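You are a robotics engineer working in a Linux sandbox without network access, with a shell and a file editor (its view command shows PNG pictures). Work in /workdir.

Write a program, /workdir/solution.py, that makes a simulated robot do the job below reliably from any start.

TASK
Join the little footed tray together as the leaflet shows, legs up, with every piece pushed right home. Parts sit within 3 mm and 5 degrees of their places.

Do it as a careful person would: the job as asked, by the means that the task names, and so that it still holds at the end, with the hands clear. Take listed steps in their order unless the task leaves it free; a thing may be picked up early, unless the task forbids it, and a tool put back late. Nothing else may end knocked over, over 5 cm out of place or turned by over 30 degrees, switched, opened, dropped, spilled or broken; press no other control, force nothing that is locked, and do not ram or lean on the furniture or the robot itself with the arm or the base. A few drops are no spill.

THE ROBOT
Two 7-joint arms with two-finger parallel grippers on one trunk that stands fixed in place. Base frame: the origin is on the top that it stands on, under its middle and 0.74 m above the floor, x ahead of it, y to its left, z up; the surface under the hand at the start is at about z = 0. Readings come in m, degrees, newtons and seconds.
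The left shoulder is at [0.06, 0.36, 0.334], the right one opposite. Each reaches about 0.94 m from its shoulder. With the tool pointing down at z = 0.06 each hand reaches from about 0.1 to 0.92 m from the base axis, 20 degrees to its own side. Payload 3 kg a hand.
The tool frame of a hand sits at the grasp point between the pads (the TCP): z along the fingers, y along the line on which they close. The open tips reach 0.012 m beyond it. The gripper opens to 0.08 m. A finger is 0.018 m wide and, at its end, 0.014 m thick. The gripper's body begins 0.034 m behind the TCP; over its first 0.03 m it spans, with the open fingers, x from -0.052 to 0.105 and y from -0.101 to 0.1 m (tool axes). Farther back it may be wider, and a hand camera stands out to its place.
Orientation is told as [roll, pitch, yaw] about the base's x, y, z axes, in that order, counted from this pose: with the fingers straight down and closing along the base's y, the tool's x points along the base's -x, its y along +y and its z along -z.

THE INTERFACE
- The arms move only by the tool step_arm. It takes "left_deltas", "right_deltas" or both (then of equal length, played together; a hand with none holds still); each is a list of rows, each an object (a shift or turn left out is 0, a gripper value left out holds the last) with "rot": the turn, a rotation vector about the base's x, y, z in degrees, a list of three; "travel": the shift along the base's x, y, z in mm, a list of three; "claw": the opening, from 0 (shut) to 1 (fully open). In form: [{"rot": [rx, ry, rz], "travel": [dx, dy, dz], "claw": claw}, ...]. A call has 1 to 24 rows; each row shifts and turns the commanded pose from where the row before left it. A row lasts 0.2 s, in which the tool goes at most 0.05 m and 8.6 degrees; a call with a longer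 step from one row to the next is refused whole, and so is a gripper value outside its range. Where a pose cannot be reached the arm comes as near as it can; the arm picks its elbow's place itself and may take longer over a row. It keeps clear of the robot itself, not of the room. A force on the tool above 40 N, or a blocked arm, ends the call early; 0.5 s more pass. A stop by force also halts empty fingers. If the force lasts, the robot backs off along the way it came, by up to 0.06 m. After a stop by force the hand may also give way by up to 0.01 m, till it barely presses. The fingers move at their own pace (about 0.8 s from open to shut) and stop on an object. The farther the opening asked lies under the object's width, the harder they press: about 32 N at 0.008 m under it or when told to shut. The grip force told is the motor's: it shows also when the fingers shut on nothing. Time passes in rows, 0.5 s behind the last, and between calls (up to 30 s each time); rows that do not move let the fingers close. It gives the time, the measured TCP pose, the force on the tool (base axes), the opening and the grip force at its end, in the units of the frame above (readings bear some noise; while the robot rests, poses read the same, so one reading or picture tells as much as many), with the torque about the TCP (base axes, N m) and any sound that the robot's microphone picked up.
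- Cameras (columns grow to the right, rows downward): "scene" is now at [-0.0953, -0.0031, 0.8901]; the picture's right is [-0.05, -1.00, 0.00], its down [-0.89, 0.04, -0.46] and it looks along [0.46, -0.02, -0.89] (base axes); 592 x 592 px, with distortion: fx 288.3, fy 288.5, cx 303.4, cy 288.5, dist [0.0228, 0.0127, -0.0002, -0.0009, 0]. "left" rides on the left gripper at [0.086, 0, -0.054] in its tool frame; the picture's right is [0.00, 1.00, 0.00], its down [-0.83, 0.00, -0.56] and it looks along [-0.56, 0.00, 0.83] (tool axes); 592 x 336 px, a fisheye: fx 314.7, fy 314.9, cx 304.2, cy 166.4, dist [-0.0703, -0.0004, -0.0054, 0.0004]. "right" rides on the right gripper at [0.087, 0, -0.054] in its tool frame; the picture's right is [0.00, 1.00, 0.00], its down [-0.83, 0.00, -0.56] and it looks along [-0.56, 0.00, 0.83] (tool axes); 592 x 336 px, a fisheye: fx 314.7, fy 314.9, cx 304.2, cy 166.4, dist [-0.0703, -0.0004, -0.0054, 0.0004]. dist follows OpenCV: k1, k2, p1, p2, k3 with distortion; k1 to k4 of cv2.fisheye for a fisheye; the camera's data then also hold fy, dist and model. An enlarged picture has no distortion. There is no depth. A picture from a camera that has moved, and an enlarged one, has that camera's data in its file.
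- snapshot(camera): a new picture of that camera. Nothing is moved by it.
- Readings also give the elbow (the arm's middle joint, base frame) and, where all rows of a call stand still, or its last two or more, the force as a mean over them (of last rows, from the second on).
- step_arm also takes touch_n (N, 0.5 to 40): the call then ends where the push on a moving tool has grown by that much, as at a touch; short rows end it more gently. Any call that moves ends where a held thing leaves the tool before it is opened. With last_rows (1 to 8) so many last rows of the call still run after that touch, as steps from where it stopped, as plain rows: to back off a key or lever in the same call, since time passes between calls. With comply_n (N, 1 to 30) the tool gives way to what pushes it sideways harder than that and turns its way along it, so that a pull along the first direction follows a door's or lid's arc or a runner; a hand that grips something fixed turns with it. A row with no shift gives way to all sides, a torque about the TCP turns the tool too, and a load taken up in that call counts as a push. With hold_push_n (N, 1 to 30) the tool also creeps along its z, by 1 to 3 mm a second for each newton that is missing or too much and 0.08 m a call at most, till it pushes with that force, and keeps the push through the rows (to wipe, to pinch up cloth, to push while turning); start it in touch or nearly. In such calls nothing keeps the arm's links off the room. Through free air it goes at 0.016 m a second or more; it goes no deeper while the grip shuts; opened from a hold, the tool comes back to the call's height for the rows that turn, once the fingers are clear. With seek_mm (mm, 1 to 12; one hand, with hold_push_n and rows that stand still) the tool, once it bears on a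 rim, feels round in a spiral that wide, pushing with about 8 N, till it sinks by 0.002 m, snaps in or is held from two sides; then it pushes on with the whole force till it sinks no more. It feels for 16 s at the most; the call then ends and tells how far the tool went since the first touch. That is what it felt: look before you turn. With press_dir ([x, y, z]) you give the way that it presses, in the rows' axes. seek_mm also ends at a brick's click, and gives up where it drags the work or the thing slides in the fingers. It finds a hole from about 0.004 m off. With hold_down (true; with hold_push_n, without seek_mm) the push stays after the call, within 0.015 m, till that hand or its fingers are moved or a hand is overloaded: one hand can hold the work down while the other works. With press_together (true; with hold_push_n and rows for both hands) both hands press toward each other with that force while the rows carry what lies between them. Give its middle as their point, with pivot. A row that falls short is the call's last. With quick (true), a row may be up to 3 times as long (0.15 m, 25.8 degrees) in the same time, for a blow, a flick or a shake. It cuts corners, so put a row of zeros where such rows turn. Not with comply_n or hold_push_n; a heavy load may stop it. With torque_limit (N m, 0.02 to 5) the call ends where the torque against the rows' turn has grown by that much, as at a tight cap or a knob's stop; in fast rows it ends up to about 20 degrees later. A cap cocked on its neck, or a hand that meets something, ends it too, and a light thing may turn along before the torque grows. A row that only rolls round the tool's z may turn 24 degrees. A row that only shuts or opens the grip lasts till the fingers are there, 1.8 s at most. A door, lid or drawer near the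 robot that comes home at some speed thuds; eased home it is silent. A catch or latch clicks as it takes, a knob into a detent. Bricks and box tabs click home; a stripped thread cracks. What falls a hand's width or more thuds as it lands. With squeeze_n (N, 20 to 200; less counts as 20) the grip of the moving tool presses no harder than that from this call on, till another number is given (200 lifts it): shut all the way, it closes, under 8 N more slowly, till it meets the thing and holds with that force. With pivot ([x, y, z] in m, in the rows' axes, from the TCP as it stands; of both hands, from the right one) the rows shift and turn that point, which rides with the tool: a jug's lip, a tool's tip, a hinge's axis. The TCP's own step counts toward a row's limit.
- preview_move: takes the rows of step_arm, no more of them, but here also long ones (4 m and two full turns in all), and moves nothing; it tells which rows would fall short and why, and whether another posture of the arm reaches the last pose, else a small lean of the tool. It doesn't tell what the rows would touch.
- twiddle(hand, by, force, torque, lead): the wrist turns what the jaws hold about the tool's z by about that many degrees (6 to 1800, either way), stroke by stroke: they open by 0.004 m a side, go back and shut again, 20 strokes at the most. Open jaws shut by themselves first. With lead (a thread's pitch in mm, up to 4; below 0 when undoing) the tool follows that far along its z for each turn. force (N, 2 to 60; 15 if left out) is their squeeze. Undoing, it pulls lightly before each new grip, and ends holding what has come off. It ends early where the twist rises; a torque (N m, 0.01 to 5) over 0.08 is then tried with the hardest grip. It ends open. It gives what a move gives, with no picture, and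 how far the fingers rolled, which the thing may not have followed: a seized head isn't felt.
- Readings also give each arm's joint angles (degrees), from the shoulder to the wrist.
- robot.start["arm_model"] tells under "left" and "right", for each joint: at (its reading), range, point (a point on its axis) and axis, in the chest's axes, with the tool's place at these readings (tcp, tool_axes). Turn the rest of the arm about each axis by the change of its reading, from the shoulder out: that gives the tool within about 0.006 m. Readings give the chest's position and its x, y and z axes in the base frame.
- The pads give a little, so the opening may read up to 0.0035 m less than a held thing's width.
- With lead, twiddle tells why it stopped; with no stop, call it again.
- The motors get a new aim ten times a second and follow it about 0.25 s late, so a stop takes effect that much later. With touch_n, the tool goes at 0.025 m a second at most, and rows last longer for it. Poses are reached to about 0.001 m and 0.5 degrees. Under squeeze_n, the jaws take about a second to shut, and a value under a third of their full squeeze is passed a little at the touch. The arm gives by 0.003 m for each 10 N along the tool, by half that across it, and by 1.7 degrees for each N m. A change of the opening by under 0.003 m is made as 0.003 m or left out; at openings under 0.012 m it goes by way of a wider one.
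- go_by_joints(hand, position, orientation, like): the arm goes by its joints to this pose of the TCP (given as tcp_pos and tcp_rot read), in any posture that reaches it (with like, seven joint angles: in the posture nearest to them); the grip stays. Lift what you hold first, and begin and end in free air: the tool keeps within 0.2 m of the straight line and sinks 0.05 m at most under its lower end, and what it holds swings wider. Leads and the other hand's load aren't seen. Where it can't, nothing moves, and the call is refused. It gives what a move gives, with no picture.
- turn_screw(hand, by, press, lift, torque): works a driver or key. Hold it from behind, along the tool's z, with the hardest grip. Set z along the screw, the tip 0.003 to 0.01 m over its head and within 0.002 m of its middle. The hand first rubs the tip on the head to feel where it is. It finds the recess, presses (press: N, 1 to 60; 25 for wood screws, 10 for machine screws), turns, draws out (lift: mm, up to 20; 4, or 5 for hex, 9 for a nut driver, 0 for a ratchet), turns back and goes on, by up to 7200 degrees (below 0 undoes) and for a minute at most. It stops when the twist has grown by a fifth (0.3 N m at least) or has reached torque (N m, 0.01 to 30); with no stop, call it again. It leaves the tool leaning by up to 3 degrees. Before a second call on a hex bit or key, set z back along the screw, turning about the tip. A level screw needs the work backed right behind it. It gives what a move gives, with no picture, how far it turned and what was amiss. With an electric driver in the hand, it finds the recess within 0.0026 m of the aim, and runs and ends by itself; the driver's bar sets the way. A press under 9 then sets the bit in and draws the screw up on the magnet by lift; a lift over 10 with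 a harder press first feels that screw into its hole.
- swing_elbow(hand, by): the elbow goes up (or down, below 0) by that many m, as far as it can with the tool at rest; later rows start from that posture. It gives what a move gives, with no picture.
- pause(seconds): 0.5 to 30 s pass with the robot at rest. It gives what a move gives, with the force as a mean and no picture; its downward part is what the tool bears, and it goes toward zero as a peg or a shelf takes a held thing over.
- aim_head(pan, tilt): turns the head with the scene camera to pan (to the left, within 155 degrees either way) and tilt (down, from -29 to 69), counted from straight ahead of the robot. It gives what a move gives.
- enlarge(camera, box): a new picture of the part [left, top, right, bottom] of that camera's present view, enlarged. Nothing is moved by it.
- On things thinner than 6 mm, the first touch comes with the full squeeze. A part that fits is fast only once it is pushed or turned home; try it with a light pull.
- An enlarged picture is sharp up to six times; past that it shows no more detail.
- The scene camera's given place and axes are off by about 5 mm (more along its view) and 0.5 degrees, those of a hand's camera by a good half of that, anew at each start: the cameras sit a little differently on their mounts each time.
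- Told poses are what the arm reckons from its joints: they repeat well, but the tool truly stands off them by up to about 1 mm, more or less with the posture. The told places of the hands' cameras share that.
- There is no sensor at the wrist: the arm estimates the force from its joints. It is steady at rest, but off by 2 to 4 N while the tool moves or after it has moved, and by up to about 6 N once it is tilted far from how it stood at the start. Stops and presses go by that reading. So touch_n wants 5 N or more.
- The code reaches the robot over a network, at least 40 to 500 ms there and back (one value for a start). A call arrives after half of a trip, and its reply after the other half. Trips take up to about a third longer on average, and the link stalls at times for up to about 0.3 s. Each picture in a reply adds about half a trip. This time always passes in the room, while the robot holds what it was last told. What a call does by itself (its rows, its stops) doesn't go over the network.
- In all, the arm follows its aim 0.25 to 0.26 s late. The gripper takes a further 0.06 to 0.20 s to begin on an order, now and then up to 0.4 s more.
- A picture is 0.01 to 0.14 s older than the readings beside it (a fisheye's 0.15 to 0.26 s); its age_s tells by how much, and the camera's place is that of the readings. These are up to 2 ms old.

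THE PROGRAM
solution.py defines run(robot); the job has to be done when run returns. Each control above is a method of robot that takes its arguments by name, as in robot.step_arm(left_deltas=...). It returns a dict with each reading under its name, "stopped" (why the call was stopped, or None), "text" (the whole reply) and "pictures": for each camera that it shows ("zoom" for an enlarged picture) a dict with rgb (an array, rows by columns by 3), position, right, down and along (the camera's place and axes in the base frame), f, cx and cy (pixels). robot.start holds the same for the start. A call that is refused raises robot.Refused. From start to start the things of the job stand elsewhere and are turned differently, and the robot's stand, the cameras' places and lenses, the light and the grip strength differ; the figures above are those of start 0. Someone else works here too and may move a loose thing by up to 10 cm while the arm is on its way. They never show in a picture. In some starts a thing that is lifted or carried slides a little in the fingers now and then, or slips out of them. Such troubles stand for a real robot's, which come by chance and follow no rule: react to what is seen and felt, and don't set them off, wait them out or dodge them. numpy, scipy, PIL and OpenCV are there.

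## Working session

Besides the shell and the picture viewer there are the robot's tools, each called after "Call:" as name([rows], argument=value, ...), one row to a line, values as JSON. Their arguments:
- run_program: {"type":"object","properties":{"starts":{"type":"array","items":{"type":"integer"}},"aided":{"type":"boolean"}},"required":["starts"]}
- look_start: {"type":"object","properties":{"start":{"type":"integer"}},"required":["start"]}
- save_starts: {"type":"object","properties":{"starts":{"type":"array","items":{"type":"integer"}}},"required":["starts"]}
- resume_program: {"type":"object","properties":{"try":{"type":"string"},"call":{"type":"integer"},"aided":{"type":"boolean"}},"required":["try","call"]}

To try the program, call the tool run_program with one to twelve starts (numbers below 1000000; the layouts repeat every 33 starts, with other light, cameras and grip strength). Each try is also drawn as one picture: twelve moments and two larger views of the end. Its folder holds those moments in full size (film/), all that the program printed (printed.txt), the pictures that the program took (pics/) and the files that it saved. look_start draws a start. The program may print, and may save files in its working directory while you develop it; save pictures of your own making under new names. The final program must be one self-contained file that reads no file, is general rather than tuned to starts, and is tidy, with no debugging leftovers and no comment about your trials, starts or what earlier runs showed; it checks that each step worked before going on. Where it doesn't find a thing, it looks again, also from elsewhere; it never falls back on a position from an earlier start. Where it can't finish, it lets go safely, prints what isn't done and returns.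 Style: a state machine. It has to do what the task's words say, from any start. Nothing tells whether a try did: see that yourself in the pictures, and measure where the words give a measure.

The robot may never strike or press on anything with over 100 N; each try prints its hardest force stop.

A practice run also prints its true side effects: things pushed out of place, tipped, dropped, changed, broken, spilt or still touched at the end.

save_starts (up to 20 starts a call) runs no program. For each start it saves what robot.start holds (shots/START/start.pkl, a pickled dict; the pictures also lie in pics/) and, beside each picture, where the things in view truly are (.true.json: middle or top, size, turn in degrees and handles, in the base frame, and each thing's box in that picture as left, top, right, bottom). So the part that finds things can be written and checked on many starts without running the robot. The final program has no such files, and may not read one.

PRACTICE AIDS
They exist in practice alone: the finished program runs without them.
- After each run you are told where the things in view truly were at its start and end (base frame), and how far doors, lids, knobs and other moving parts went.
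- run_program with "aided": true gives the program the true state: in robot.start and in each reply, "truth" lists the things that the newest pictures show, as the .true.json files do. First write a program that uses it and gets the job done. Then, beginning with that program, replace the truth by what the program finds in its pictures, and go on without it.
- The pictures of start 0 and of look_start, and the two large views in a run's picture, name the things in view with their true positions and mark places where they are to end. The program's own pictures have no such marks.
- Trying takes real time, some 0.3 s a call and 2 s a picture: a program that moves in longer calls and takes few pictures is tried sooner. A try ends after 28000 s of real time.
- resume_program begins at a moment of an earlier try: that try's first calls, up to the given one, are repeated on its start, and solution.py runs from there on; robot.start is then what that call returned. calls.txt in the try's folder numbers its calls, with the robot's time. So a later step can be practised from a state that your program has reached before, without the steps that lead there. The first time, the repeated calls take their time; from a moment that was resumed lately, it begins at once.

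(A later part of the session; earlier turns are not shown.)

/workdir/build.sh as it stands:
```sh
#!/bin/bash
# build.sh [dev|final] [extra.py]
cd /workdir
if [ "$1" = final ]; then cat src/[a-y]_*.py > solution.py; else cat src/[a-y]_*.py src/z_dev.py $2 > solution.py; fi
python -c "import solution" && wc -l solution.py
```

```bash
cd /workdir; cat src/b_kinds.py; cat tools/dv.py; cat tools/sh.py; cat /tmp/x.py; ls runs
```

```text
# A hold: the axis that the fingers close along, the point between them, the width there, and a
# cost. Long pieces are best held off their middle, so that the hand's camera sees their near end.
Hold = namedtuple('Hold', 'axis point width cost')


class Kind:
    """One sort of piece: its shape, its places on the panel and how it may be held."""

    def __init__(self, name, shape, places, symmetries, holds, entry, shelf=(), long_axis=X):
        self.name, self.shape, self.places, self.symmetries = name, shape, places, symmetries
        self.holds = holds
        self.entry = entry  # how far above its place it first meets the joint
        self.bite = 0.62 * entry  # from this height down, the joint guides it
        self.shelf = shelf  # where such pieces are laid out on a board
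        self.long_axis = long_axis


def row_of_holds(axis, height, width, offsets):
    return [Hold(axis, np.array([side * x, 0, height]), width, 0.15 * rank + (x > 60))
            for rank, x in enumerate(offsets) for side in (-1, 1)]


def apron_holds(length, offsets):
    return row_of_holds(Y, 24.0, 8, offsets) + row_of_holds(Z, 16.5, 33, [0.2 * length])


def bar_holds(width, height, offsets):
    return row_of_holds(Y, height / 2, width, offsets) + row_of_holds(Z, height / 2, height, offsets)


HALF_TURNS = [np.eye(4), turn(Z, 180)]
QUARTER_TURNS = [turn(Z, angle) for angle in (0, 90, 180, 270)]
CROSSWISE = turn(Z, 90)


def either_way_up(height):
    return HALF_TURNS + [spin @ shift(z=height) @ turn(X, 180) for spin in HALF_TURNS]


LONG_APRON = Kind('long apron', apron_shape(182.7), [shift(0, y, 12) for y in (-70, 70)], HALF_TURNS,
                  apron_holds(183, (14, 36, 72)), 8, [shift(0, -55, 8)])
SHORT_APRON = Kind('short apron', apron_shape(116.7), [shift(x, 0, 12) @ CROSSWISE for x in (-103, 103)],
                   HALF_TURNS, apron_holds(117, (2, 24, 36)), 8, [shift(0, -112, 8)])
LEG = Kind('leg', leg_shape(), [shift(x, y, 12) for x in (-103, 103) for y in (-70, 70)], QUARTER_TURNS,
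           [Hold(axis, np.array([0, 0, z]), width, cost) for axis in (X, Y)
            for z, width, cost in ((95.0, 16, 0), (80.0, 16, 0.3), (40.0, 22, 0.5))],
           8, [shift(x, -2, 10) for x in (-100, 100)], long_axis=Z)
STRETCHER = Kind('stretcher', bar_shape(237.6, 26.7, 10.5, 17, 103), [shift(0, y, 75.6) for y in (-70, 70)],
                 either_way_up(10.5), bar_holds(26.7, 10.5, (40, 50, 60, 2, 85)), 57, [shift(0, 55, 16.4)])
RUNNER = Kind('foot runner', bar_shape(189.6, 21.9, 13.8, 10.6, 70),
              [shift(x, 0, 120.3) @ CROSSWISE for x in (-103, 103)],
              either_way_up(13.8), bar_holds(21.9, 13.8, (4, 18, 32, 46, 82)), 13)
LEAFLET_ORDER = (LONG_APRON, SHORT_APRON, LEG, STRETCHER, RUNNER)
RUNNER_REST = shift(0, 116, 16)  # a runner may have rolled off it
LOADED_BOARD = merged([Thing('board', BOARD, np.eye(4))]
                      + [Thing(kind.name, kind.shape, where) for kind in LEAFLET_ORDER for where in kind.shelf])


class Piece(Thing):
    def __init__(self, kind, where, lost=False):
        super().__init__(kind.name, kind.shape, where)
        self.kind, self.lost = kind, lost
        self.place = None  # its number among the kind's places, once it is joined
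        self.failures = 0


# ---------------------------------------------------------------------------------------------
# The robot's own body
# ---------------------------------------------------------------------------------------------

FULL_OPENING = 80.0
FINGER_TIP = 12.0
TOOL_DOWN = pose(axes=np.diag([-1.0, 1.0, -1.0]))
HAND_CAMERA = np.array([86.0, 0.0, -54.0])
HAND_CAMERA_AXIS = np.array([-0.563, 0.0, 0.827])

PALM = Shape([block(46, 202, -105, -34, tone=VAGUE), block(64, 64, -110, -88, tone=VAGUE),
              block(90, 90, -200, -106, tone=VAGUE), block(66, 160, -146, -106, 55, tone=VAGUE),
              block(36, 28, -81, -43, 93, tone=VAGUE), block(62, 16, -98, -63, 53, tone=VAGUE),
              block(32, 36, -79, -40, -38, tone=VAGUE)])
WRIST_CENTRE = np.array([88.0, 0.0, -207.0])
WRIST = Shape([block(200, 160, -290, -145, 55, tone=VAGUE), block(55, 130, -330, -190, 177, tone=VAGUE),
               block(55, 130, -380, -240, 232, tone=VAGUE)])  # its x points to the shoulder


@lru_cache(maxsize=None)
def fingers_shape(gap):
    return Shape([block(18, thickness, top, bottom, 0, side * (gap + thickness) / 2, PLAIN)
                  for thickness, top, bottom in ((14, -12, FINGER_TIP), (21, -22, -12), (27, -34, -22))
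                  for side in (-1, 1)])


TABLE = Thing('table', Shape([block(4000, 4000, -100, 0, tone=PLAIN)]), np.eye(4))
TRUNK = Thing('trunk', Shape([block(130, 130, 0, 420, tone=VAGUE)]
                             + [block(230, 190, 0, 140, 20, y, VAGUE) for y in (-360, 360)]
                             + [block(150, 150, 140, 420, 60, y, VAGUE) for y in (-360, 360)]), np.eye(4))
# offline helpers: load the program's pieces and draw fits
import glob,pickle,sys,json,time
sys.path.insert(0,'/workdir/tools')
from mont import mont
exec(compile(''.join(open(f).read() for f in sorted(glob.glob('/workdir/src/[a-y]_*.py'))),'main','exec'))
np.set_printoptions(precision=2,suppress=True,linewidth=160)
def draw(view,things,scenery=(),scale=1):
    im=np.clip(view.image[...,:3],0,255).astype(np.uint8).copy()
    if scale!=1: im=cv2.resize(im,None,fx=scale,fy=scale,interpolation=cv2.INTER_CUBIC)
    for e in visible_edges([view],list(things),list(scenery)):
        e.scan(3); m=e.likelihoods(np.zeros(len(e.points)),1.1).max(1)
        for u,k in zip(e.pixels,m):
            u=(u+.5)*scale-.5
            cv2.circle(im,(int(u[0]*16),int(u[1]*16)),16,(0,255,0) if k>.4 else (255,255,0) if k>.15 else (0,120,255),-1,cv2.LINE_AA,4)
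    return im
def desc(T):
    return '%s rpy %s'%(T[:3,3].round(1),Rotation.from_matrix(T[:3,:3]).as_euler('xyz',degrees=True).round(2))
def ld(f): return pickle.load(open(f,'rb'))
def pic(f): return list(ld(f)['pictures'].values())[0]
def tool_of(s,h): return pose(np.array(s[h+'_tcp_pos'])*1000,Rotation.from_euler('xyz',s[h+'_tcp_rot'],degrees=True).as_matrix())@TOOL_DOWN
KINDS={k.name:k for k in LEAFLET_ORDER}
class FakeRobot:
    class Refused(Exception): pass
    def __init__(s,start): s.start=start if "pictures" in start else dict(start,pictures=ld("/workdir/shots/0/start.pkl")["pictures"])
_logs={}
def log_of(run):
    f=glob.glob('/workdir/runs/%s*/log.pkl'%run)[0]
    if f not in _logs: _logs[f]=ld(f)
    return _logs[f]
def bench_of(world):
    b=Bench()
    for name,T,place,lost,loaded in world:
        if name=='panel': b.panel=Thing(name,PANEL,T.copy())
        elif name=='leaflet': b.leaflet=Thing(name,LEAFLET,T.copy())
        elif name=='board': b.boards.append(Thing(name,LOADED_BOARD if loaded else BOARD,T.copy()))
        else:
            p=Piece(KINDS[name],T.copy()); p.place=place; p.lost=lost; b.pieces.append(p)
    return b
def restore(run,i,wi=None,A=None):
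    """Assembler and view as they were at picture i (world and mounts as at picture wi)"""
    L=log_of(run); e=L['pics'][i]; w=L['pics'][i if wi is None else wi]
    if A is None:
        A=Assembler(FakeRobot(L['start'])); A.bench=bench_of(w['world'])
        for m,x in zip([a.mount_error for a in A.rig.arms]+[A.rig.scene_error],w['mounts']): m[:]=x
    for a,(T,gap,el,held,grip) in zip(A.rig.arms,e['arms']):
        a.pose=a.aim=T; a.gap=gap; a.elbow=el; a.held=A.bench.pieces[held] if grip is not None and held is not None else None; a.grip=grip
    A.rig.picture=lambda *a:e["picture"]; A.rig.call=lambda *a,**k:None
    v=A.rig.scene_view() if e['camera']=='scene' else A.rig.hand_view(A.rig.arms[e["camera"]=="right"])
    return A,v
def show(run,ids,after=0,cols=2,scale=1,out='/workdir/view/a.png',dots=True):
    ims=[]
    for i in ids:
        A,v=restore(run,i,min(i+after,len(log_of(run)['pics'])-1)); ims.append(draw(v,A.bench.things() if dots and A.bench.things() else [TABLE],scale=scale))
    mont(out,ims,cols,1)
exec(open('/workdir/tools/dv.py').read())
# sh.py run after cols scale ids...   (after<0: no dots)
show(sys.argv[1],[int(x) for x in sys.argv[5:]],max(int(sys.argv[2]),0),int(sys.argv[3]),float(sys.argv[4]),dots=int(sys.argv[2])>=0)
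_MAX=10
002_start1
004_start0
005_start0
006_start0
007_start0
008_start0
009_start0
010_start0
011_start0
012_start0
013_start1
013_start14
014_start0
015_start0
016_start1
016_start2
016_start3
016_start4
017_start4
018_start1
019_start1
019_start2
019_start3
019_start4
```

```bash
cd /workdir; ./build.sh dev /tmp/x.py; df -h /workdir | tail -1; du -sh runs
```

```text
1872 solution.py
/dev/vda        252G  2.7G   79G   4% /
1.2G	runs
```

Call:
run_program(starts=[1,10,14,15,20,24,5,6])

```text
start 1: the program ran to its end; ended at 733 s after 465 calls; force stops 0; side effects: none; picture: runs/020_start1/film.png
truly, at the start (base frame, m): footed tray panel middle [0.614, 0.039, 0.01], turned -102.0 degrees; square leg middle [0.581, -0.165, 0.07], turned 90.0 degrees; square leg middle [0.564, 0.251, 0.07], turned 93.0 degrees; square leg middle [0.582, -0.365, 0.07], turned 90.0 degrees; square leg middle [0.553, 0.451, 0.07], turned 93.0 degrees; long apron middle [0.635, -0.265, 0.028], turned 90.0 degrees; short apron middle [0.692, -0.264, 0.028], turned 90.0 degrees; long stretcher middle [0.525, -0.265, 0.022], turned 90.0 degrees; foot runner middle [0.426, -0.263, 0.013], turned 82.0 degrees; long apron middle [0.611, 0.354, 0.028], turned 93.0 degrees; short apron middle [0.668, 0.357, 0.028], turned 93.0 degrees; long stretcher middle [0.502, 0.348, 0.022], turned 93.0 degrees; foot runner middle [0.435, 0.466, 0.016], turned -75.0 degrees; first footed tray board middle [0.58, -0.265, 0.009], turned 90.0 degrees; second footed tray board middle [0.557, 0.351, 0.009], turned 93.0 degrees
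truly, at the end (base frame, m): footed tray panel middle [0.615, 0.039, 0.01], turned -102.0 degrees; square leg middle [0.525, -0.047, 0.072], turned 168.0 degrees; square leg middle [0.705, 0.125, 0.072], turned -12.0 degrees; square leg middle [0.662, -0.076, 0.072], turned 78.0 degrees; square leg middle [0.568, 0.154, 0.072], turned 168.0 degrees; long apron middle [0.547, 0.054, 0.032], turned 78.0 degrees; short apron middle [0.593, -0.062, 0.032], turned -12.0 degrees; long stretcher middle [0.684, 0.025, 0.081], turned 78.0 degrees; foot runner middle [0.593, -0.062, 0.127], turned 168.0 degrees; long apron middle [0.684, 0.025, 0.032], turned 78.0 degrees; short apron middle [0.637, 0.14, 0.032], turned 168.0 degrees; long stretcher middle [0.547, 0.053, 0.081], turned 78.0 degrees; foot runner middle [0.637, 0.139, 0.127], turned -12.0 degrees
The tray is joined.

start 10: the program ran to its end; ended at 692 s after 408 calls; force stops 0; side effects: none; picture: runs/020_start10/film.png
truly, at the start (base frame, m): footed tray panel middle [0.599, -0.055, 0.01], turned 176.0 degrees; square leg middle [0.546, -0.248, 0.07], turned 99.0 degrees; square leg middle [0.567, 0.146, 0.07], turned 100.0 degrees; square leg middle [0.578, -0.446, 0.07], turned 99.0 degrees; square leg middle [0.531, 0.343, 0.07], turned 100.0 degrees; long apron middle [0.614, -0.339, 0.028], turned 99.0 degrees; short apron middle [0.67, -0.33, 0.028], turned 99.0 degrees; long stretcher middle [0.506, -0.356, 0.022], turned 99.0 degrees; foot runner middle [0.41, -0.391, 0.013], turned -64.0 degrees; long apron middle [0.601, 0.254, 0.028], turned 100.0 degrees; short apron middle [0.657, 0.264, 0.028], turned 100.0 degrees; long stretcher middle [0.493, 0.234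, 0.022], turned 100.0 degrees; foot runner middle [0.436, 0.178, 0.023], turned 82.0 degrees; first footed tray board middle [0.56, -0.347, 0.009], turned 99.0 degrees; second footed tray board middle [0.547, 0.244, 0.009], turned 100.0 degrees
truly, at the end (base frame, m): footed tray panel middle [0.599, -0.054, 0.01], turned 176.0 degrees; square leg middle [0.492, -0.117, 0.072], turned 86.0 degrees; square leg middle [0.707, 0.009, 0.072], turned 86.0 degrees; square leg middle [0.698, -0.13, 0.072], turned 176.0 degrees; square leg middle [0.502, 0.023, 0.072], turned 86.0 degrees; long apron middle [0.595, -0.124, 0.032], turned -4.0 degrees; short apron middle [0.703, -0.061, 0.032], turned 86.0 degrees; long stretcher middle [0.595, -0.123, 0.081], turned -4.0 degrees; foot runner middle [0.497, -0.046, 0.127], turned -94.0 degrees; long apron middle [0.604, 0.016, 0.032], turned -4.0 degrees; short apron middle [0.497, -0.047, 0.032], turned 86.0 degrees; long stretcher middle [0.605, 0.017, 0.081], turned -4.0 degrees; foot runner middle [0.703, -0.06, 0.127], turned 86.0 degrees
The tray is joined.

start 14: the program ran to its end; ended at 411 s after 188 calls; force stops 0; side effects: none; picture: runs/020_start14/film.png
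truly, at the start (base frame, m): footed tray panel middle [0.523, 0.077, 0.01], turned -41.0 degrees; square leg middle [0.352, -0.089, 0.07], turned 48.0 degrees; square leg middle [0.668, 0.188, 0.07], turned 50.0 degrees; square leg middle [0.219, -0.238, 0.07], turned 48.0 degrees; square leg middle [0.795, 0.343, 0.07], turned 50.0 degrees; long apron middle [0.325, -0.199, 0.028], turned 48.0 degrees; short apron middle [0.368, -0.236, 0.028], turned 48.0 degrees; long stretcher middle [0.243, -0.126, 0.022], turned 48.0 degrees; foot runner middle [0.185, -0.089, 0.023], turned -126.0 degrees; long apron middle [0.772, 0.232, 0.028], turned 50.0 degrees; short apron middle [0.816, 0.196, 0.028], turned 50.0 degrees; long stretcher middle [0.688, 0.302, 0.022], turned 50.0 degrees; foot runner middle [0.641, 0.341, 0.023], turned 50.0 degrees; footed tray leaflet middle [0.332, 0.389, 0.133], turned 49.0 degrees; second footed tray board middle [0.73, 0.267, 0.009], turned 50.0 degrees
truly, at the end (base frame, m): footed tray panel middle [0.523, 0.077, 0.01], turned -41.0 degrees; square leg middle [0.352, -0.089, 0.07], turned 48.0 degrees; square leg middle [0.668, 0.188, 0.07], turned 50.0 degrees; square leg middle [0.219, -0.238, 0.07], turned 48.0 degrees; square leg middle [0.795, 0.343, 0.07], turned 50.0 degrees; long apron middle [0.325, -0.199, 0.028], turned 48.0 degrees; short apron middle [0.368, -0.236, 0.028], turned 48.0 degrees; long stretcher middle [0.243, -0.126, 0.022], turned 48.0 degrees; foot runner middle [0.185, -0.089, 0.023], turned -126.0 degrees; long apron middle [0.569, 0.13, 0.032], turned -41.0 degrees; short apron middle [0.816, 0.196, 0.028], turned 50.0 degrees; long stretcher middle [0.688, 0.302, 0.022], turned 50.0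 degrees; foot runner middle [0.641, 0.341, 0.023], turned 50.0 degrees
Setback: no hand can take a long apron.
Setback: no hand can take a long apron.
Setback: no hand can take a long apron.
Setback: no hand can take a long apron.
Setback: no hand can take a long apron.
Not joined: 1 x long apron, 2 x short apron, 4 x leg, 2 x stretcher, 2 x foot runner

start 15: the program ran to its end; ended at 850 s after 437 calls; force stops 0; side effects: none; picture: runs/020_start15/film.png
truly, at the start (base frame, m): footed tray panel middle [0.573, 0.022, 0.01], turned -94.0 degrees; square leg middle [0.584, -0.197, 0.07], turned 88.0 degrees; square leg middle [0.571, 0.259, 0.07], turned 93.0 degrees; square leg middle [0.578, -0.397, 0.07], turned 88.0 degrees; square leg middle [0.559, 0.459, 0.07], turned 93.0 degrees; long apron middle [0.634, -0.298, 0.028], turned 88.0 degrees; short apron middle [0.691, -0.3, 0.028], turned 88.0 degrees; long stretcher middle [0.524, -0.295, 0.022], turned 88.0 degrees; foot runner middle [0.463, -0.293, 0.023], turned 88.0 degrees; long apron middle [0.617, 0.362, 0.028], turned 93.0 degrees; short apron middle [0.674, 0.366, 0.028], turned 93.0 degrees; long stretcher middle [0.508, 0.356, 0.022], turned 93.0 degrees; foot runner middle [0.476, 0.351, 0.019], turned -85.0 degrees; first footed tray board middle [0.579, -0.297, 0.009], turned 88.0 degrees; second footed tray board middle [0.563, 0.359, 0.009], turned 93.0 degrees; footed tray leaflet middle [0.203, 0.065, 0.133], turned 103.0 degrees
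truly, at the end (base frame, m): footed tray panel middle [0.573, 0.022, 0.01], turned -94.0 degrees; square leg middle [0.498, -0.077, 0.072], turned 176.0 degrees; square leg middle [0.65, 0.12, 0.072], turned 86.0 degrees; square leg middle [0.637, -0.085, 0.072], turned 86.0 degrees; square leg middle [0.51, 0.129, 0.072], turned -94.0 degrees; long apron middle [0.643, 0.018, 0.032], turned 86.0 degrees; short apron middle [0.58, 0.125, 0.032], turned -4.0 degrees; long stretcher middle [0.504, 0.026, 0.081], turned 86.0 degrees; foot runner middle [0.459, -0.292, 0.023], turned 85.0 degrees; long apron middle [0.504, 0.026, 0.032], turned 86.0 degrees; short apron middle [0.567, -0.081, 0.032], turned 176.0 degrees; long stretcher middle [0.508, 0.356, 0.022], turned 93.0 degrees; foot runner middle [0.476, 0.351, 0.019], turned -85.0 degrees
Setback: the left arm fell short.
Setback: the right arm was stopped: stopped in row 5 (right hand): the held thing left the
Setback: no hand can take a stretcher.
Setback: no hand can take a stretcher.
Setback: no hand can take a stretcher.
Not joined: 1 x stretcher, 2 x foot runner

start 20: the program ran to its end; ended at 635 s after 383 calls; force stops 0; side effects: none; picture: runs/020_start20/film.png
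truly, at the start (base frame, m): footed tray panel middle [0.522, -0.059, 0.01], turned 14.0 degrees; square leg middle [0.536, -0.28, 0.07], turned 103.0 degrees; square leg middle [0.568, 0.156, 0.07], turned 94.0 degrees; square leg middle [0.583, -0.475, 0.07], turned 103.0 degrees; square leg middle [0.556, 0.356, 0.07], turned 94.0 degrees; long apron middle [0.611, -0.365, 0.028], turned 103.0 degrees; short apron middle [0.666, -0.352, 0.028], turned 103.0 degrees; long stretcher middle [0.504, -0.391, 0.022], turned 103.0 degrees; foot runner middle [0.459, -0.477, 0.021], turned -77.0 degrees; long apron middle [0.615, 0.259, 0.028], turned 94.0 degrees; short apron middle [0.672, 0.263, 0.028], turned 94.0 degrees; long stretcher middle [0.505, 0.253, 0.022], turned 94.0 degrees; foot runner middle [0.467, 0.221, 0.02], turned 95.0 degrees; second footed tray board middle [0.56, 0.256, 0.009], turned 94.0 degrees; first footed tray board middle [0.557, -0.378, 0.009], turned 103.0 degrees
truly, at the end (base frame, m): footed tray panel middle [0.523, -0.059, 0.01], turned 14.0 degrees; square leg middle [0.64, -0.102, 0.072], turned 104.0 degrees; square leg middle [0.406, -0.016, 0.072], turned 104.0 degrees; square leg middle [0.44, -0.151, 0.072], turned 14.0 degrees; square leg middle [0.606, 0.034, 0.072], turned -76.0 degrees; long apron middle [0.54, -0.126, 0.032], turned -166.0 degrees; short apron middle [0.422, -0.084, 0.032], turned 104.0 degrees; long stretcher middle [0.54, -0.127, 0.081], turned -166.0 degrees; foot runner middle [0.423, -0.083, 0.127], turned -76.0 degrees; long apron middle [0.506, 0.009, 0.032], turned 14.0 degrees; short apron middle [0.623, -0.034, 0.032], turned 104.0 degrees; long stretcher middle [0.506, 0.009,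 0.081], turned 14.0 degrees; foot runner middle [0.622, -0.034, 0.127], turned 104.0 degrees
The tray is joined.

start 24: the program ran to its end; ended at 216 s after 123 calls; force stops 0; side effects: sb long1 is still touched; picture: runs/020_start24/film.png
truly, at the start (base frame, m): footed tray panel middle [0.271, 0.226, 0.01], turned 87.0 degrees; square leg middle [0.268, 0.03, 0.07], turned 91.0 degrees; square leg middle [0.261, 0.45, 0.07], turned 82.0 degrees; square leg middle [0.273, -0.17, 0.07], turned 91.0 degrees; square leg middle [0.288, 0.648, 0.07], turned 82.0 degrees; long apron middle [0.324, -0.069, 0.028], turned 91.0 degrees; short apron middle [0.381, -0.068, 0.028], turned 91.0 degrees; long stretcher middle [0.214, -0.072, 0.022], turned 91.0 degrees; foot runner middle [0.156, -0.193, 0.017], turned -97.0 degrees; long apron middle [0.327, 0.542, 0.028], turned 82.0 degrees; short apron middle [0.384, 0.534, 0.028], turned 82.0 degrees; long stretcher middle [0.218, 0.557, 0.022], turned 82.0 degrees; foot runner middle [0.154, 0.582, 0.023], turned 94.0 degrees; second footed tray board middle [0.273, 0.549, 0.009], turned 82.0 degrees; first footed tray board middle [0.269, -0.07, 0.009], turned 91.0 degrees
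truly, at the end (base frame, m): footed tray panel middle [0.271, 0.226, 0.01], turned 87.0 degrees; square leg middle [0.268, 0.03, 0.07], turned 91.0 degrees; square leg middle [0.261, 0.45, 0.07], turned 82.0 degrees; square leg middle [0.273, -0.17, 0.07], turned 91.0 degrees; square leg middle [0.288, 0.648, 0.07], turned 82.0 degrees; long apron middle [0.201, 0.23, 0.032], turned 87.0 degrees; short apron middle [0.381, -0.068, 0.028], turned 91.0 degrees; long stretcher middle [0.214, -0.072, 0.022], turned 91.0 degrees; foot runner middle [0.156, -0.193, 0.017], turned -97.0 degrees; long apron middle [0.328, 0.544, 0.201], turned 82.0 degrees; short apron middle [0.384, 0.534, 0.028], turned 82.0 degrees; long stretcher middle [0.218, 0.557, 0.022], turned 82.0 degrees; foot runner middle [0.154, 0.582, 0.023], turned 94.0 degrees; second footed tray board middle [0.273, 0.549, 0.009], turned 82.0 degrees
Setback: there is no spot for the long apron.
Setback: there is no spot for the long apron.
Setback: there is no spot for the long apron.
Setback: there is no spot for the long apron.
Setback: there is no spot for the long apron.
Not joined: 1 x long apron, 2 x short apron, 4 x leg, 2 x stretcher, 2 x foot runner

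start 5: the program ran to its end; ended at 719 s after 387 calls; force stops 0; side effects: none; picture: runs/020_start5/film.png
truly, at the start (base frame, m): footed tray panel middle [0.51, 0.01, 0.01], turned -1.0 degrees; square leg middle [0.576, -0.182, 0.07], turned 91.0 degrees; square leg middle [0.573, 0.25, 0.07], turned 90.0 degrees; square leg middle [0.579, -0.382, 0.07], turned 91.0 degrees; square leg middle [0.574, 0.45, 0.07], turned 90.0 degrees; long apron middle [0.631, -0.281, 0.028], turned 91.0 degrees; short apron middle [0.688, -0.28, 0.028], turned 91.0 degrees; long stretcher middle [0.521, -0.283, 0.022], turned 91.0 degrees; foot runner middle [0.46, -0.283, 0.023], turned 91.0 degrees; long apron middle [0.627, 0.35, 0.028], turned 90.0 degrees; short apron middle [0.684, 0.35, 0.028], turned 90.0 degrees; long stretcher middle [0.517, 0.35, 0.022], turned 90.0 degrees; foot runner middle [0.456, 0.351, 0.023], turned 90.0 degrees; first footed tray board middle [0.576, -0.282, 0.009], turned 91.0 degrees; second footed tray board middle [0.572, 0.35, 0.009], turned 90.0 degrees; footed tray leaflet middle [0.219, 0.068, 0.133], turned 79.0 degrees
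truly, at the end (base frame, m): footed tray panel middle [0.51, 0.01, 0.01], turned -1.0 degrees; square leg middle [0.407, -0.06, 0.072], turned -90.0 degrees; square leg middle [0.614, 0.078, 0.072], turned 89.0 degrees; square leg middle [0.613, -0.062, 0.072], turned -91.0 degrees; square leg middle [0.408, 0.08, 0.072], turned 89.0 degrees; long apron middle [0.51, -0.061, 0.032], turned 179.0 degrees; short apron middle [0.613, 0.008, 0.032], turned 89.0 degrees; long stretcher middle [0.51, -0.06, 0.081], turned 180.0 degrees; foot runner middle [0.613, 0.008, 0.127], turned 89.0 degrees; long apron middle [0.511, 0.08, 0.032], turned 180.0 degrees; short apron middle [0.407, 0.011, 0.032], turned 89.0 degrees; long stretcher middle [0.511, 0.079, 0.081], turned 179.0 degrees; foot runner middle [0.407, 0.01, 0.127], turned 89.0 degrees
The tray is joined.

start 6: the program ran to its end; ended at 740 s after 416 calls; force stops 0; side effects: none; picture: runs/020_start6/film.png
truly, at the start (base frame, m): footed tray panel middle [0.52, -0.06, 0.01], turned 90.0 degrees; square leg middle [0.577, -0.27, 0.07], turned 87.0 degrees; square leg middle [0.558, 0.131, 0.07], turned 92.0 degrees; square leg middle [0.567, -0.47, 0.07], turned 87.0 degrees; square leg middle [0.55, 0.331, 0.07], turned 92.0 degrees; long apron middle [0.625, -0.373, 0.028], turned 87.0 degrees; short apron middle [0.682, -0.376, 0.028], turned 87.0 degrees; long stretcher middle [0.515, -0.367, 0.022], turned 87.0 degrees; foot runner middle [0.431, -0.306, 0.015], turned -79.0 degrees; long apron middle [0.607, 0.233, 0.028], turned 92.0 degrees; short apron middle [0.664, 0.235, 0.028], turned 92.0 degrees; long stretcher middle [0.497, 0.229, 0.022], turned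 92.0 degrees; foot runner middle [0.396, 0.274, 0.012], turned -93.0 degrees; first footed tray board middle [0.57, -0.37, 0.009], turned 87.0 degrees; second footed tray board middle [0.552, 0.231, 0.009], turned 92.0 degrees; footed tray leaflet middle [0.223, 0.057, 0.133], turned 84.0 degrees
truly, at the end (base frame, m): footed tray panel middle [0.52, -0.06, 0.01], turned 90.0 degrees; square leg middle [0.59, -0.163, 0.072], turned -90.0 degrees; square leg middle [0.59, 0.043, 0.072], turned 0.0 degrees; square leg middle [0.45, -0.164, 0.072], turned -180.0 degrees; square leg middle [0.45, 0.042, 0.072], turned 90.0 degrees; long apron middle [0.59, -0.06, 0.032], turned 90.0 degrees; short apron middle [0.52, -0.163, 0.032], turned -180.0 degrees; long stretcher middle [0.59, -0.06, 0.081], turned 90.0 degrees; foot runner middle [0.521, -0.164, 0.127], turned 0.0 degrees; long apron middle [0.45, -0.06, 0.032], turned 90.0 degrees; short apron middle [0.52, 0.043, 0.032], turned -180.0 degrees; long stretcher middle [0.451, -0.06, 0.081], turned 90.0 degrees; foot runner middle [0.521, 0.043, 0.127], turned 0.0 degrees
Setback: no hand can take a long apron.
The tray is joined.
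```

```bash
cd /workdir; for s in 14 24; do echo == $s; grep -v "^   pic\|track\|^      off" runs/020_start$s/log.txt | cut -c1-200 | head -70; done
```

```text
== 14
[survey] t=0 cpu=0 
   hunt leaflet q 0.51 [ 398.2 -150.4  131.7] [ 0.  -0.  44.9] 1.0s
   hunt panel q 0.88 [530.3  89.5  14.6] [  0.5  -0.6 -40.9] 1.2s
   hunt board q 0.82 [ 289.8 -153.9   70.5] [-0.3 -0.4 49.1] 1.5s
   hunt board q 0.78 [735.8 282.1  71.8] [-0.4 -0.5 51.1] 1.4s
[calibrate] t=10 cpu=5 
    straighten left [-60.4, -23.5, 2.0, 130.0, 1.0, 73.4, -1.0] None
   hunt foot runner q 0.76 [184.  -88.8  23.3] [  -0.3    0.1 -126.6] 5.3s
   hunt foot runner q 0.83 [640.7 340.   23.4] [ 179.5   -0.  -129.7] 3.6s
   mounts [[0.1, -2.95, 1.55, -0.23, -0.02, 0.24], [-0.43, -2.99, -3.89, 0.04, 0.29, -0.04], [2.16, 1.01, 6.53, -0.39, 0.46, 0.52]]
[choose] t=83 cpu=17 
[approach] t=103 cpu=18 left long apron cost 0.00 open 28 place 1
[grasp] t=112 cpu=18 
    l [763.7 219.8 155.4] [ 0.4  0.1 50.4] F[-0.8  0.2  0.4] gap 28.5 j[-7 44 24] 
    l [763.4 220.   33.4] [ 0.4  0.1 50.4] F[-0.4  2.  -0.6] gap 28.5 j[-5 56 21] 
    l [763.4 220.2  33.3] [ 0.4  0.1 50.4] F[-0.4  1.9 -0.6] gap 8.1 j[-5 56 21] 
    l [763.1 219.9  53.4] [ 0.4  0.1 50.4] F[-0.5  0.3  0.7] gap 8.1 j[-6 54 22] 
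[carry] t=124 cpu=18 
[line_up] t=129 cpu=18 
[insert] t=130 cpu=18 
    l [558.4 137.3 155.4] [  0.1   0.5 -41.3] F[-0.2  0.2  0.5] gap 8.1 j[-25  23  49] 
    l [558.3 137.5  57.7] [  0.4   0.1 -41.3] F[0.1 1.3 0.3] gap 8.1 j[-16  35  37] 
    l [558.3 137.7  48. ] [  0.4   0.2 -41.3] F[-0.3  0.7  0.5] gap 8.1 j[-14  36  36] 
    l [558.3 137.7  48.1] [  0.4   0.2 -41.3] F[-0.4  0.7  0.5] gap 8.1 j[-14  36  36] 
    l [558.8 137.7  36.9] [  0.4   0.  -41.3] F[-0.3  1.9  5.6] gap 8.1 j[-13  38  34] 
   height left 0.0
[press] t=142 cpu=18 
[release] t=144 cpu=18 
    l [558.1 137.9  70.6] [  0.4   0.  -41.3] F[-0.5  1.   1.1] gap 21.9 j[-16  33  38] 
   misfit long apron xy 0.1 z -0.1..-0.1
Joined a long apron.
[choose] t=152 cpu=18 
    straighten left [-60.3, -23.4, 1.9, 129.9, 1.0, 73.5, -0.9] None
Setback: no hand can take a long apron.
[recover] t=160 cpu=23 
[search] t=160 cpu=23 
   unreachable left [array([534., -77., 313.,   0.,   0.,  62.])] [0.]
[choose] t=178 cpu=25 
Setback: no hand can take a long apron.
[recover] t=187 cpu=30 
[search] t=187 cpu=30 
   unreachable left [array([534., -77., 313.,   0.,   0.,  62.])] [0.]
[choose] t=206 cpu=31 
Setback: no hand can take a long apron.
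[recover] t=215 cpu=36 
[search] t=215 cpu=36 
   unreachable left [array([534., -77., 313.,   0.,   0.,  62.])] [0.]
[choose] t=233 cpu=37 
Setback: no hand can take a long apron.
[recover] t=242 cpu=42 
[search] t=242 cpu=42 
   unreachable left [array([533., -77., 313.,   0.,   0.,  62.])] [0.]
[choose] t=260 cpu=43 
Setback: no hand can take a long apron.
[recover] t=269 cpu=47 
[search] t=269 cpu=47 
   unreachable left [array([534., -77., 313.,   0.,   0.,  62.])] [0.]
[choose] t=287 cpu=49 
Setback: no hand can take a long apron.
[recover] t=296 cpu=53 
[search] t=296 cpu=53 
   unreachable left [array([533., -77., 313.,   0.,   0.,  62.])] [0.]
[choose] t=314 cpu=54 
    straighten left [-59.4, -23.3, 1.3, 129.8, 0.5, 73.6, -0.1] None
Setback: no hand can take a long apron.
[recover] t=325 cpu=58 
[search] t=325 cpu=58 
   unreachable left [array([534., -77., 313.,   0.,   0.,  62.])] [0.]
[choose] t=344 cpu=59 
Setback: no hand can take a long apron.
== 24
[survey] t=0 cpu=0 
   hunt leaflet q 0.53 [1001.4  207.8  131.8] [ 0.2  0.1 90.8] 1.0s
   hunt panel q 0.89 [266.8 221.5   9.1] [ 0.1  0.2 87.1] 1.6s
   hunt board q 0.76 [264.6 -74.5  64.8] [ 0.3  0.2 91.3] 2.0s
   hunt board q 0.50 [267.5 543.4  63.7] [ 0.1  0.2 82. ] 1.2s
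   hunt board q 0.43 [ 652.4 1068.3   65. ] [-0.   0.  46.2] 1.2s
   hunt board q 0.73 [269.9 548.7  61. ] [ 0.2 -0.1 82. ] 1.4s
[calibrate] t=29 cpu=7 
    straighten left [-59.1, -23.4, 1.0, 129.8, 0.3, 73.6, -0.3] None
   hunt foot runner q 0.80 [ 155.5 -192.8   16.6] [ 0.2 -5.6 83.3] 2.5s
   hunt foot runner q 0.73 [154.3 581.8  23.5] [-179.4   -0.1   94.3] 2.6s
   mounts [[-0.22, 0.64, -5.52, 0.15, 0.14, -0.09], [-0.25, 0.92, -1.78, -0.09, 0.09, -0.17], [0.84, 1.5, 0.79, 0.44, -0.19, 0.03]]
[choose] t=96 cpu=20 
[approach] t=96 cpu=20 right long apron cost 0.00 open 28 place 1
[grasp] t=115 cpu=20 
    r [324.4 -82.8 155.1] [ 0.1 -0.1 91.5] F[ 0.5 -0.7  1.3] gap 27.7 j[38 -8  9] 
    r [324.  -82.8  31.4] [ 0.1  0.  91.5] F[ 1.1 -1.6  1.8] gap 27.7 j[41 17  4] 
    r [324.  -82.8  31.3] [ 0.1 -0.1 91.5] F[ 1.2 -1.3  1.6] gap 7.9 j[41 17  4] 
    r [324.  -83.3  51.4] [ 0.1  0.  91.5] F[ 1.6 -0.7 -1.3] gap 7.9 j[39 13  6] 
[carry] t=126 cpu=20 
[line_up] t=133 cpu=20 
[insert] t=134 cpu=20 
    r [201.8 215.6 155.3] [ 0.   0.  87.4] F[ 0.9 -0.9  0.3] gap 7.9 j[53 23 24] 
    r [200.7 215.9  55.4] [ 0.   0.  87.3] F[ 0.9 -1.   1.6] gap 7.9 j[57 35 19] 
    r [200.5 216.1  46.3] [ 0.   0.  87.4] F[ 0.2 -0.4 -0.1] gap 7.9 j[57 36 18] 
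    r [200.5 216.1  46.3] [ 0.   0.  87.3] F[-0.2 -0.4 -0.1] gap 7.9 j[57 36 18] 
    r [200.7 216.3  35.4] [-0.  -0.1 87.4] F[-0.4 -0.6  2.3] gap 7.9 j[58 38 18] stopped in row 7 (right hand): the force on the tool changed by as much as was asked; the commanded pose now lies on th
   height left -0.1
[press] t=146 cpu=20 
[release] t=148 cpu=20 
    r [200.3 216.   70.7] [-0.  -0.1 87.4] F[ 1.5 -0.1  0. ] gap 22.1 j[56 33 20] 
   misfit long apron xy 0.3 z -0.2..-0.0
Joined a long apron.
[choose] t=154 cpu=21 
    straighten right [-58.4, -23.4, 0.3, 129.9, 0.2, 73.4, -0.2] None
[approach] t=169 cpu=21 left long apron cost 1.10 open 28 place None
[grasp] t=173 cpu=21 
    l [334.1 588.6 155.1] [ 0.  15.  82.2] F[ 1.   0.1 -1.4] gap 27.7 j[-51  -8   9] 
    l [329.7 555.1  32.2] [ 0.  15.  82.2] F[-0.1  0.9  0.3] gap 27.7 j[-52  14  14] 
    l [329.6 555.1  32.3] [ 0.  15.  82.2] F[0.1 1.1 0.5] gap 7.9 j[-52  14  14] 
    l [329.2 554.7  52. ] [ 0.  15.  82.2] F[ 0.4 -0.6 -1.4] gap 7.9 j[-52  10  14] 
[carry] t=184 cpu=21 
[hand_over] t=184 cpu=21 
[set_down] t=184 cpu=21 
Setback: there is no spot for the long apron.
[recover] t=184 cpu=22 
[step_aside] t=184 cpu=22 
    l [329.6 555.6 205.9] [ 0.  15.  82.2] F[ 1.6  1.3 -1.5] gap 7.9 j[-51 -20  11] 
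[carry] t=192 cpu=22 
[hand_over] t=192 cpu=22 
[set_down] t=192 cpu=22 
Setback: there is no spot for the long apron.
[recover] t=192 cpu=22 
[step_aside] t=192 cpu=22 
    l [329.9 556.7 205.5] [ 0.  15.  82.2] F[ 1.1  0.9 -1. ] gap 7.9 j[-51 -20  11] 
[carry] t=195 cpu=23 
[hand_over] t=195 cpu=23 
[set_down] t=195 cpu=23 
Setback: there is no spot for the long apron.
[recover] t=195 cpu=23 
[step_aside] t=195 cpu=23 
    l [329.9 556.7 205.5] [ 0.  15.  82.2] F[ 1.4  1.1 -1.1] gap 7.9 j[-51 -20  11] 
[carry] t=198 cpu=23 
[hand_over] t=198 cpu=23 
[set_down] t=198 cpu=23 
Setback: there is no spot for the long apron.
[recover] t=198 cpu=24 
[step_aside] t=198 cpu=24 
    l [329.9 556.7 205.5] [ 0.  15.  82.2] F[ 1.4  0.8 -1.1] gap 7.9 j[-51 -20  11] 
[carry] t=201 cpu=24 
```

```bash
cd /workdir; grep -n "Setback" runs/020_start15/log.txt runs/020_start6/log.txt | cut -c1-220
```

```text
runs/020_start15/log.txt:277:Setback: the left arm fell short.
runs/020_start15/log.txt:444:Setback: the right arm was stopped: stopped in row 5 (right hand): the held thing left the tool; the commanded pose is now the measured one.
runs/020_start15/log.txt:523:Setback: no hand can take a stretcher.
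runs/020_start15/log.txt:552:Setback: no hand can take a stretcher.
runs/020_start15/log.txt:580:Setback: no hand can take a stretcher.
runs/020_start15/log.txt:608:Setback: no hand can take a stretcher.
runs/020_start15/log.txt:636:Setback: no hand can take a stretcher.
runs/020_start15/log.txt:664:Setback: no hand can take a stretcher.
runs/020_start15/log.txt:692:Setback: no hand can take a stretcher.
runs/020_start15/log.txt:720:Setback: no hand can take a stretcher.
runs/020_start6/log.txt:587:Setback: no hand can take a long apron.
```

```bash
cd /workdir; python tools/sh.py 020_start14 -1 2 1.0 0 1 && cp view/a.png view/b.png; python tools/sh.py 020_start24 -1 2 1.0 0 1; python - <<'E'
import cv2,numpy as np
a=cv2.imread('/workdir/view/b.png');b=cv2.imread('/workdir/view/a.png');print(a.shape,b.shape)
cv2.imwrite('/workdir/view/a.png',np.vstack([a,b]))
E
cat src/d_hunt.py
```

```text
(1184, 1776, 3) (800, 1600, 3)


# ---------------------------------------------------------------------------------------------
# Finding a thing whose pose is not known
# ---------------------------------------------------------------------------------------------

STANDING_DOUBT = np.array([6, 6, 1.0, 0.2, 0.2, 2])  # of a thing that stands flat on the table
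LOOSE_DOUBT = np.array([3, 3, 3, 5, 2.5, 2])  # of a piece that lies anyhow; x runs along the piece


class Clues:
    """What a view shows beyond the known things: red patches, and edges with their directions."""

    def __init__(self, view, known):
        self.view = view
        height, width = view.valid.shape
        pixels = np.stack(np.meshgrid(np.arange(0, width, 2), np.arange(0, height, 2)), -1) + 0.5
        rays, eye = view.rays(pixels.reshape(-1, 2)), view.pose[:3, 3]

        def mask(flags):
            coarse = cv2.dilate(flags.reshape(pixels.shape[:2]).astype(np.float32), np.ones((3, 3)))
            return cv2.resize(coarse, (width, height))

        unhidden = view.valid * (1 - mask(np.isfinite(cast(eye, rays, view.screens)[0])))
        colour = (2 * ramp(view.image[..., 3], 0.05, 0.2) - 1) * (1 - mask(cast(eye, rays, known)[1] > PLAIN))
        rgb = cv2.GaussianBlur(view.image[..., :3], (0, 0), 1.0)
        across, down = (np.gradient(rgb, axis=axis) / (rgb.mean(2, keepdims=True) + 40) for axis in (1, 0))
        xx, yy, xy = (across * across).sum(2), (down * down).sum(2), (across * down).sum(2)
        lines = np.dstack([yy - xx, -2 * xy]) / (xx + yy + 0.04 ** 2)[..., None]
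        novel = np.ones_like(unhidden)
        for edges in visible_edges([view], known, []) if known else []:
            for pixel, along in zip(edges.pixels, edges.along):
                cv2.line(novel, *(tuple(int(n) for n in pixel + side * along) for side in (-9, 9)), 0.0, 5)
        self.map = cv2.GaussianBlur(np.dstack([colour, lines * novel[..., None]]).astype(np.float32)
                                    * unhidden[..., None], (0, 0), 1.5)

    def edge_samples(self, count, red, rng):
        """Pairs of rays through random edge pixels and their neighbours along the edge."""
        weights = np.linalg.norm(self.map[..., 1:], axis=2) ** 3 + 1e-9
        if red:
            weights *= 0.05 + (cv2.dilate(self.map[..., 0], np.ones((7, 7))) > 0.5)
        rows, columns = np.unravel_index(rng.choice(weights.size, count, p=weights.ravel() / weights.sum()),
                                         weights.shape)
        angles = np.arctan2(self.map[rows, columns, 2], self.map[rows, columns, 1]) / 2
        pixels = np.c_[columns, rows]
        return self.view.rays(pixels), self.view.rays(pixels + np.c_[np.cos(angles), np.sin(angles)])

    def support(self, inner, starts, ends):
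        """Evidence for each of many poses, given its inner points and short bits of its edges."""
        pixels = self.view.project(starts)
        along = unit(self.view.project(ends) - pixels)
        lines = lookup(self.map, pixels)
        score = 1.5 * (lines[..., 1] * (2 * along[..., 0] ** 2 - 1)
                       + lines[..., 2] * 2 * along[..., 0] * along[..., 1]).mean(1)
        return score + lookup(self.map, self.view.project(inner))[..., 0].mean(1) if inner.size else score


def red_points(shape, count, rng):
    volumes = (shape.high - shape.low).prod(1) * (shape.tones == RED)
    if not volumes.any():
        return np.zeros((0, 3))
    chosen = rng.choice(len(volumes), count, p=volumes / volumes.sum())
    return rng.uniform(shape.low[chosen], shape.high[chosen])


def guesses(views, thing, known, centre, radius, count=8):
    """Likely poses of a thing within a radius of a point. Pieces may lie anyhow, others stand flat."""
    rng, shape, loose = np.random.default_rng(0), thing.shape, isinstance(thing, Piece)
    clues = [Clues(view, known) for view in views]
    model = lengthwise(thing)
    chosen = rng.choice(len(shape.points), 90)
    inner, corners, starts, ends = (
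        transform(inverse(model), points) for points in
        (red_points(shape, 50, rng), shape.corners, shape.points[chosen], (shape.points + shape.tangents)[chosen]))

    def placed(states, points):
        axes = Rotation.from_euler('xyz', states[:, 3:], degrees=True).as_matrix()
        return (points @ axes.transpose(0, 2, 1) + states[:, None, :3]).astype(np.float32)

    def score(states):
        sets = [placed(states, points) for points in (inner, starts, ends)]
        sunk = np.maximum(-placed(states, corners)[..., 2].min(1) - 2, 0)
        return np.mean([clue.support(*sets) for clue in clues], 0) - 0.1 * sunk

    seeds = []
    for clue in clues:
        number = 60000 // len(clues)
        states, eye = np.zeros((number, 6)), clue.view.pose[:3, 3]
        if loose:
            anyhow = rng.random((3, number)) < 0.35
            states[:, 3] = 90 * rng.integers(4, size=number) + anyhow[0] * rng.uniform(-45, 45, number)
            states[:, 4] = anyhow[1] * rng.normal(0, 12, number)
            if thing.kind.long_axis is Z:
                states[:, 4] += rng.choice([0, 0, -90, 90], number)
            states[:, 2] = np.where(anyhow[2], rng.exponential(30, number), rng.choice([0, 8, 16, 20], number))
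        states[:, 2] -= placed(states * [0, 0, 0, 1, 1, 1], corners)[..., 2].min(1)
        pick = rng.integers(len(starts), size=number)
        tilts = Rotation.from_euler('xyz', states[:, 3:], degrees=True)
        spot, tangent = tilts.apply(starts[pick]), tilts.apply((ends - starts)[pick])
        hit, beside = (eye + rays * ((states[:, 2] + spot[:, 2] - eye[2]) / np.minimum(rays[:, 2], -0.05))[:, None]
                       for rays in clue.edge_samples(number, inner.size > 0, rng))
        states[:, 5] = heading((beside - hit).T) - heading(tangent.T) + rng.choice([0, 180], number)
        states[:, :2] = (hit - Rotation.from_euler('z', states[:, 5:], degrees=True).apply(spot))[:, :2]
        seeds.append(states[np.linalg.norm(states[:, :2] - centre[:2], axis=1) < radius])
    seeds = rng.permutation(np.concatenate(seeds))[:15000]
    if not len(seeds):
        return []
    steps = np.array([6, 6, 4, 10, 3, 3]) if loose else np.array([10, 10, 0, 0, 0, 3])
    found = []
    for state in climb(score, seeds[np.argsort(-score(seeds))[:120]], steps, 14, rng):
        where = pose(state[:3], Rotation.from_euler('xyz', state[3:], degrees=True).as_matrix()) @ inverse(model)
        if len(found) < count and not any(coincide(thing, where, other) for other in found):
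            found.append(where)
    return found


def lengthwise(thing):
    """The frame, in the thing's own, that lies at its middle with x along its length."""
    return shift(*thing.shape.middle) @ swing(X, thing.kind.long_axis if isinstance(thing, Piece) else X)


def coincide(thing, first, second, distance=8.0, angle=10.0):
    """Whether two poses of a thing look alike, given its symmetry."""
    symmetries = thing.kind.symmetries if isinstance(thing, Piece) else HALF_TURNS[:1 + (thing.shape is PANEL)]
    middle = shift(*thing.shape.middle)
    return any((apart(first @ spin @ middle, second @ middle) < (distance, angle)).all() for spin in symmetries)


def hunt(views, thing, known, centre, radius):
    """Puts the thing at the best pose that the views offer and gives its agreement with them."""
    best, best_pose = 0.0, thing.pose
    for where in guesses(views, thing, known, centre, radius):
        thing.pose = where
        if isinstance(thing, Piece):
            quality = track(views, [thing], known, LOOSE_DOUBT, where @ lengthwise(thing))
        else:
            quality = track(views, [thing], known, STANDING_DOUBT)
        if quality > best and clearance(thing.shape, thing.pose, known) > -5:
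            best, best_pose = quality, thing.pose
    thing.pose = best_pose
    return bestTraceback (most recent call last):
  File "/workdir/tools/sh.py", line 3, in <module>
    show(sys.argv[1],[int(x) for x in sys.argv[5:]],max(int(sys.argv[2]),0),int(sys.argv[3]),float(sys.argv[4]),dots=int(sys.argv[2])>=0)
    ~~~~^^^^^^^^^^^^^^^^^^^^^^^^^^^^^^^^^^^^^^^^^^^^^^^^^^^^^^^^^^^^^^^^^^^^^^^^^^^^^^^^^^^^^^^^^^^^^^^^^^^^^^^^^^^^^^^^^^^^^^^^^^^^^^^^^
  File "<string>", line 53, in show
  File "<string>", line 10, in draw
  File "main", line 556, in visible_edges
  File "main", line 556, in <genexpr>
  File "main", line 464, in __init__
  File "main", line 446, in lookup
cv2.error: OpenCV(4.12.0) /io/opencv/modules/imgproc/src/imgwarp.cpp:1703: error: (-215:Assertion failed) !_map1.empty() in function 'remap'

Traceback (most recent call last):
  File "/workdir/tools/sh.py", line 3, in <module>
    show(sys.argv[1],[int(x) for x in sys.argv[5:]],max(int(sys.argv[2]),0),int(sys.argv[3]),float(sys.argv[4]),dots=int(sys.argv[2])>=0)
    ~~~~^^^^^^^^^^^^^^^^^^^^^^^^^^^^^^^^^^^^^^^^^^^^^^^^^^^^^^^^^^^^^^^^^^^^^^^^^^^^^^^^^^^^^^^^^^^^^^^^^^^^^^^^^^^^^^^^^^^^^^^^^^^^^^^^^
  File "<string>", line 53, in show
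  File "<string>", line 10, in draw
  File "main", line 556, in visible_edges
  File "main", line 556, in <genexpr>
  File "main", line 464, in __init__
  File "main", line 446, in lookup
cv2.error: OpenCV(4.12.0) /io/opencv/modules/imgproc/src/imgwarp.cpp:1703: error: (-215:Assertion failed) !_map1.empty() in function 'remap'

Traceback (most recent call last):
  File "<stdin>", line 3, in <module>
ValueError: all the input array dimensions except for the concatenation axis must match exactly, but along dimension 1, the array at index 0 has size 1776 and the array at index 1 has size 1600
```

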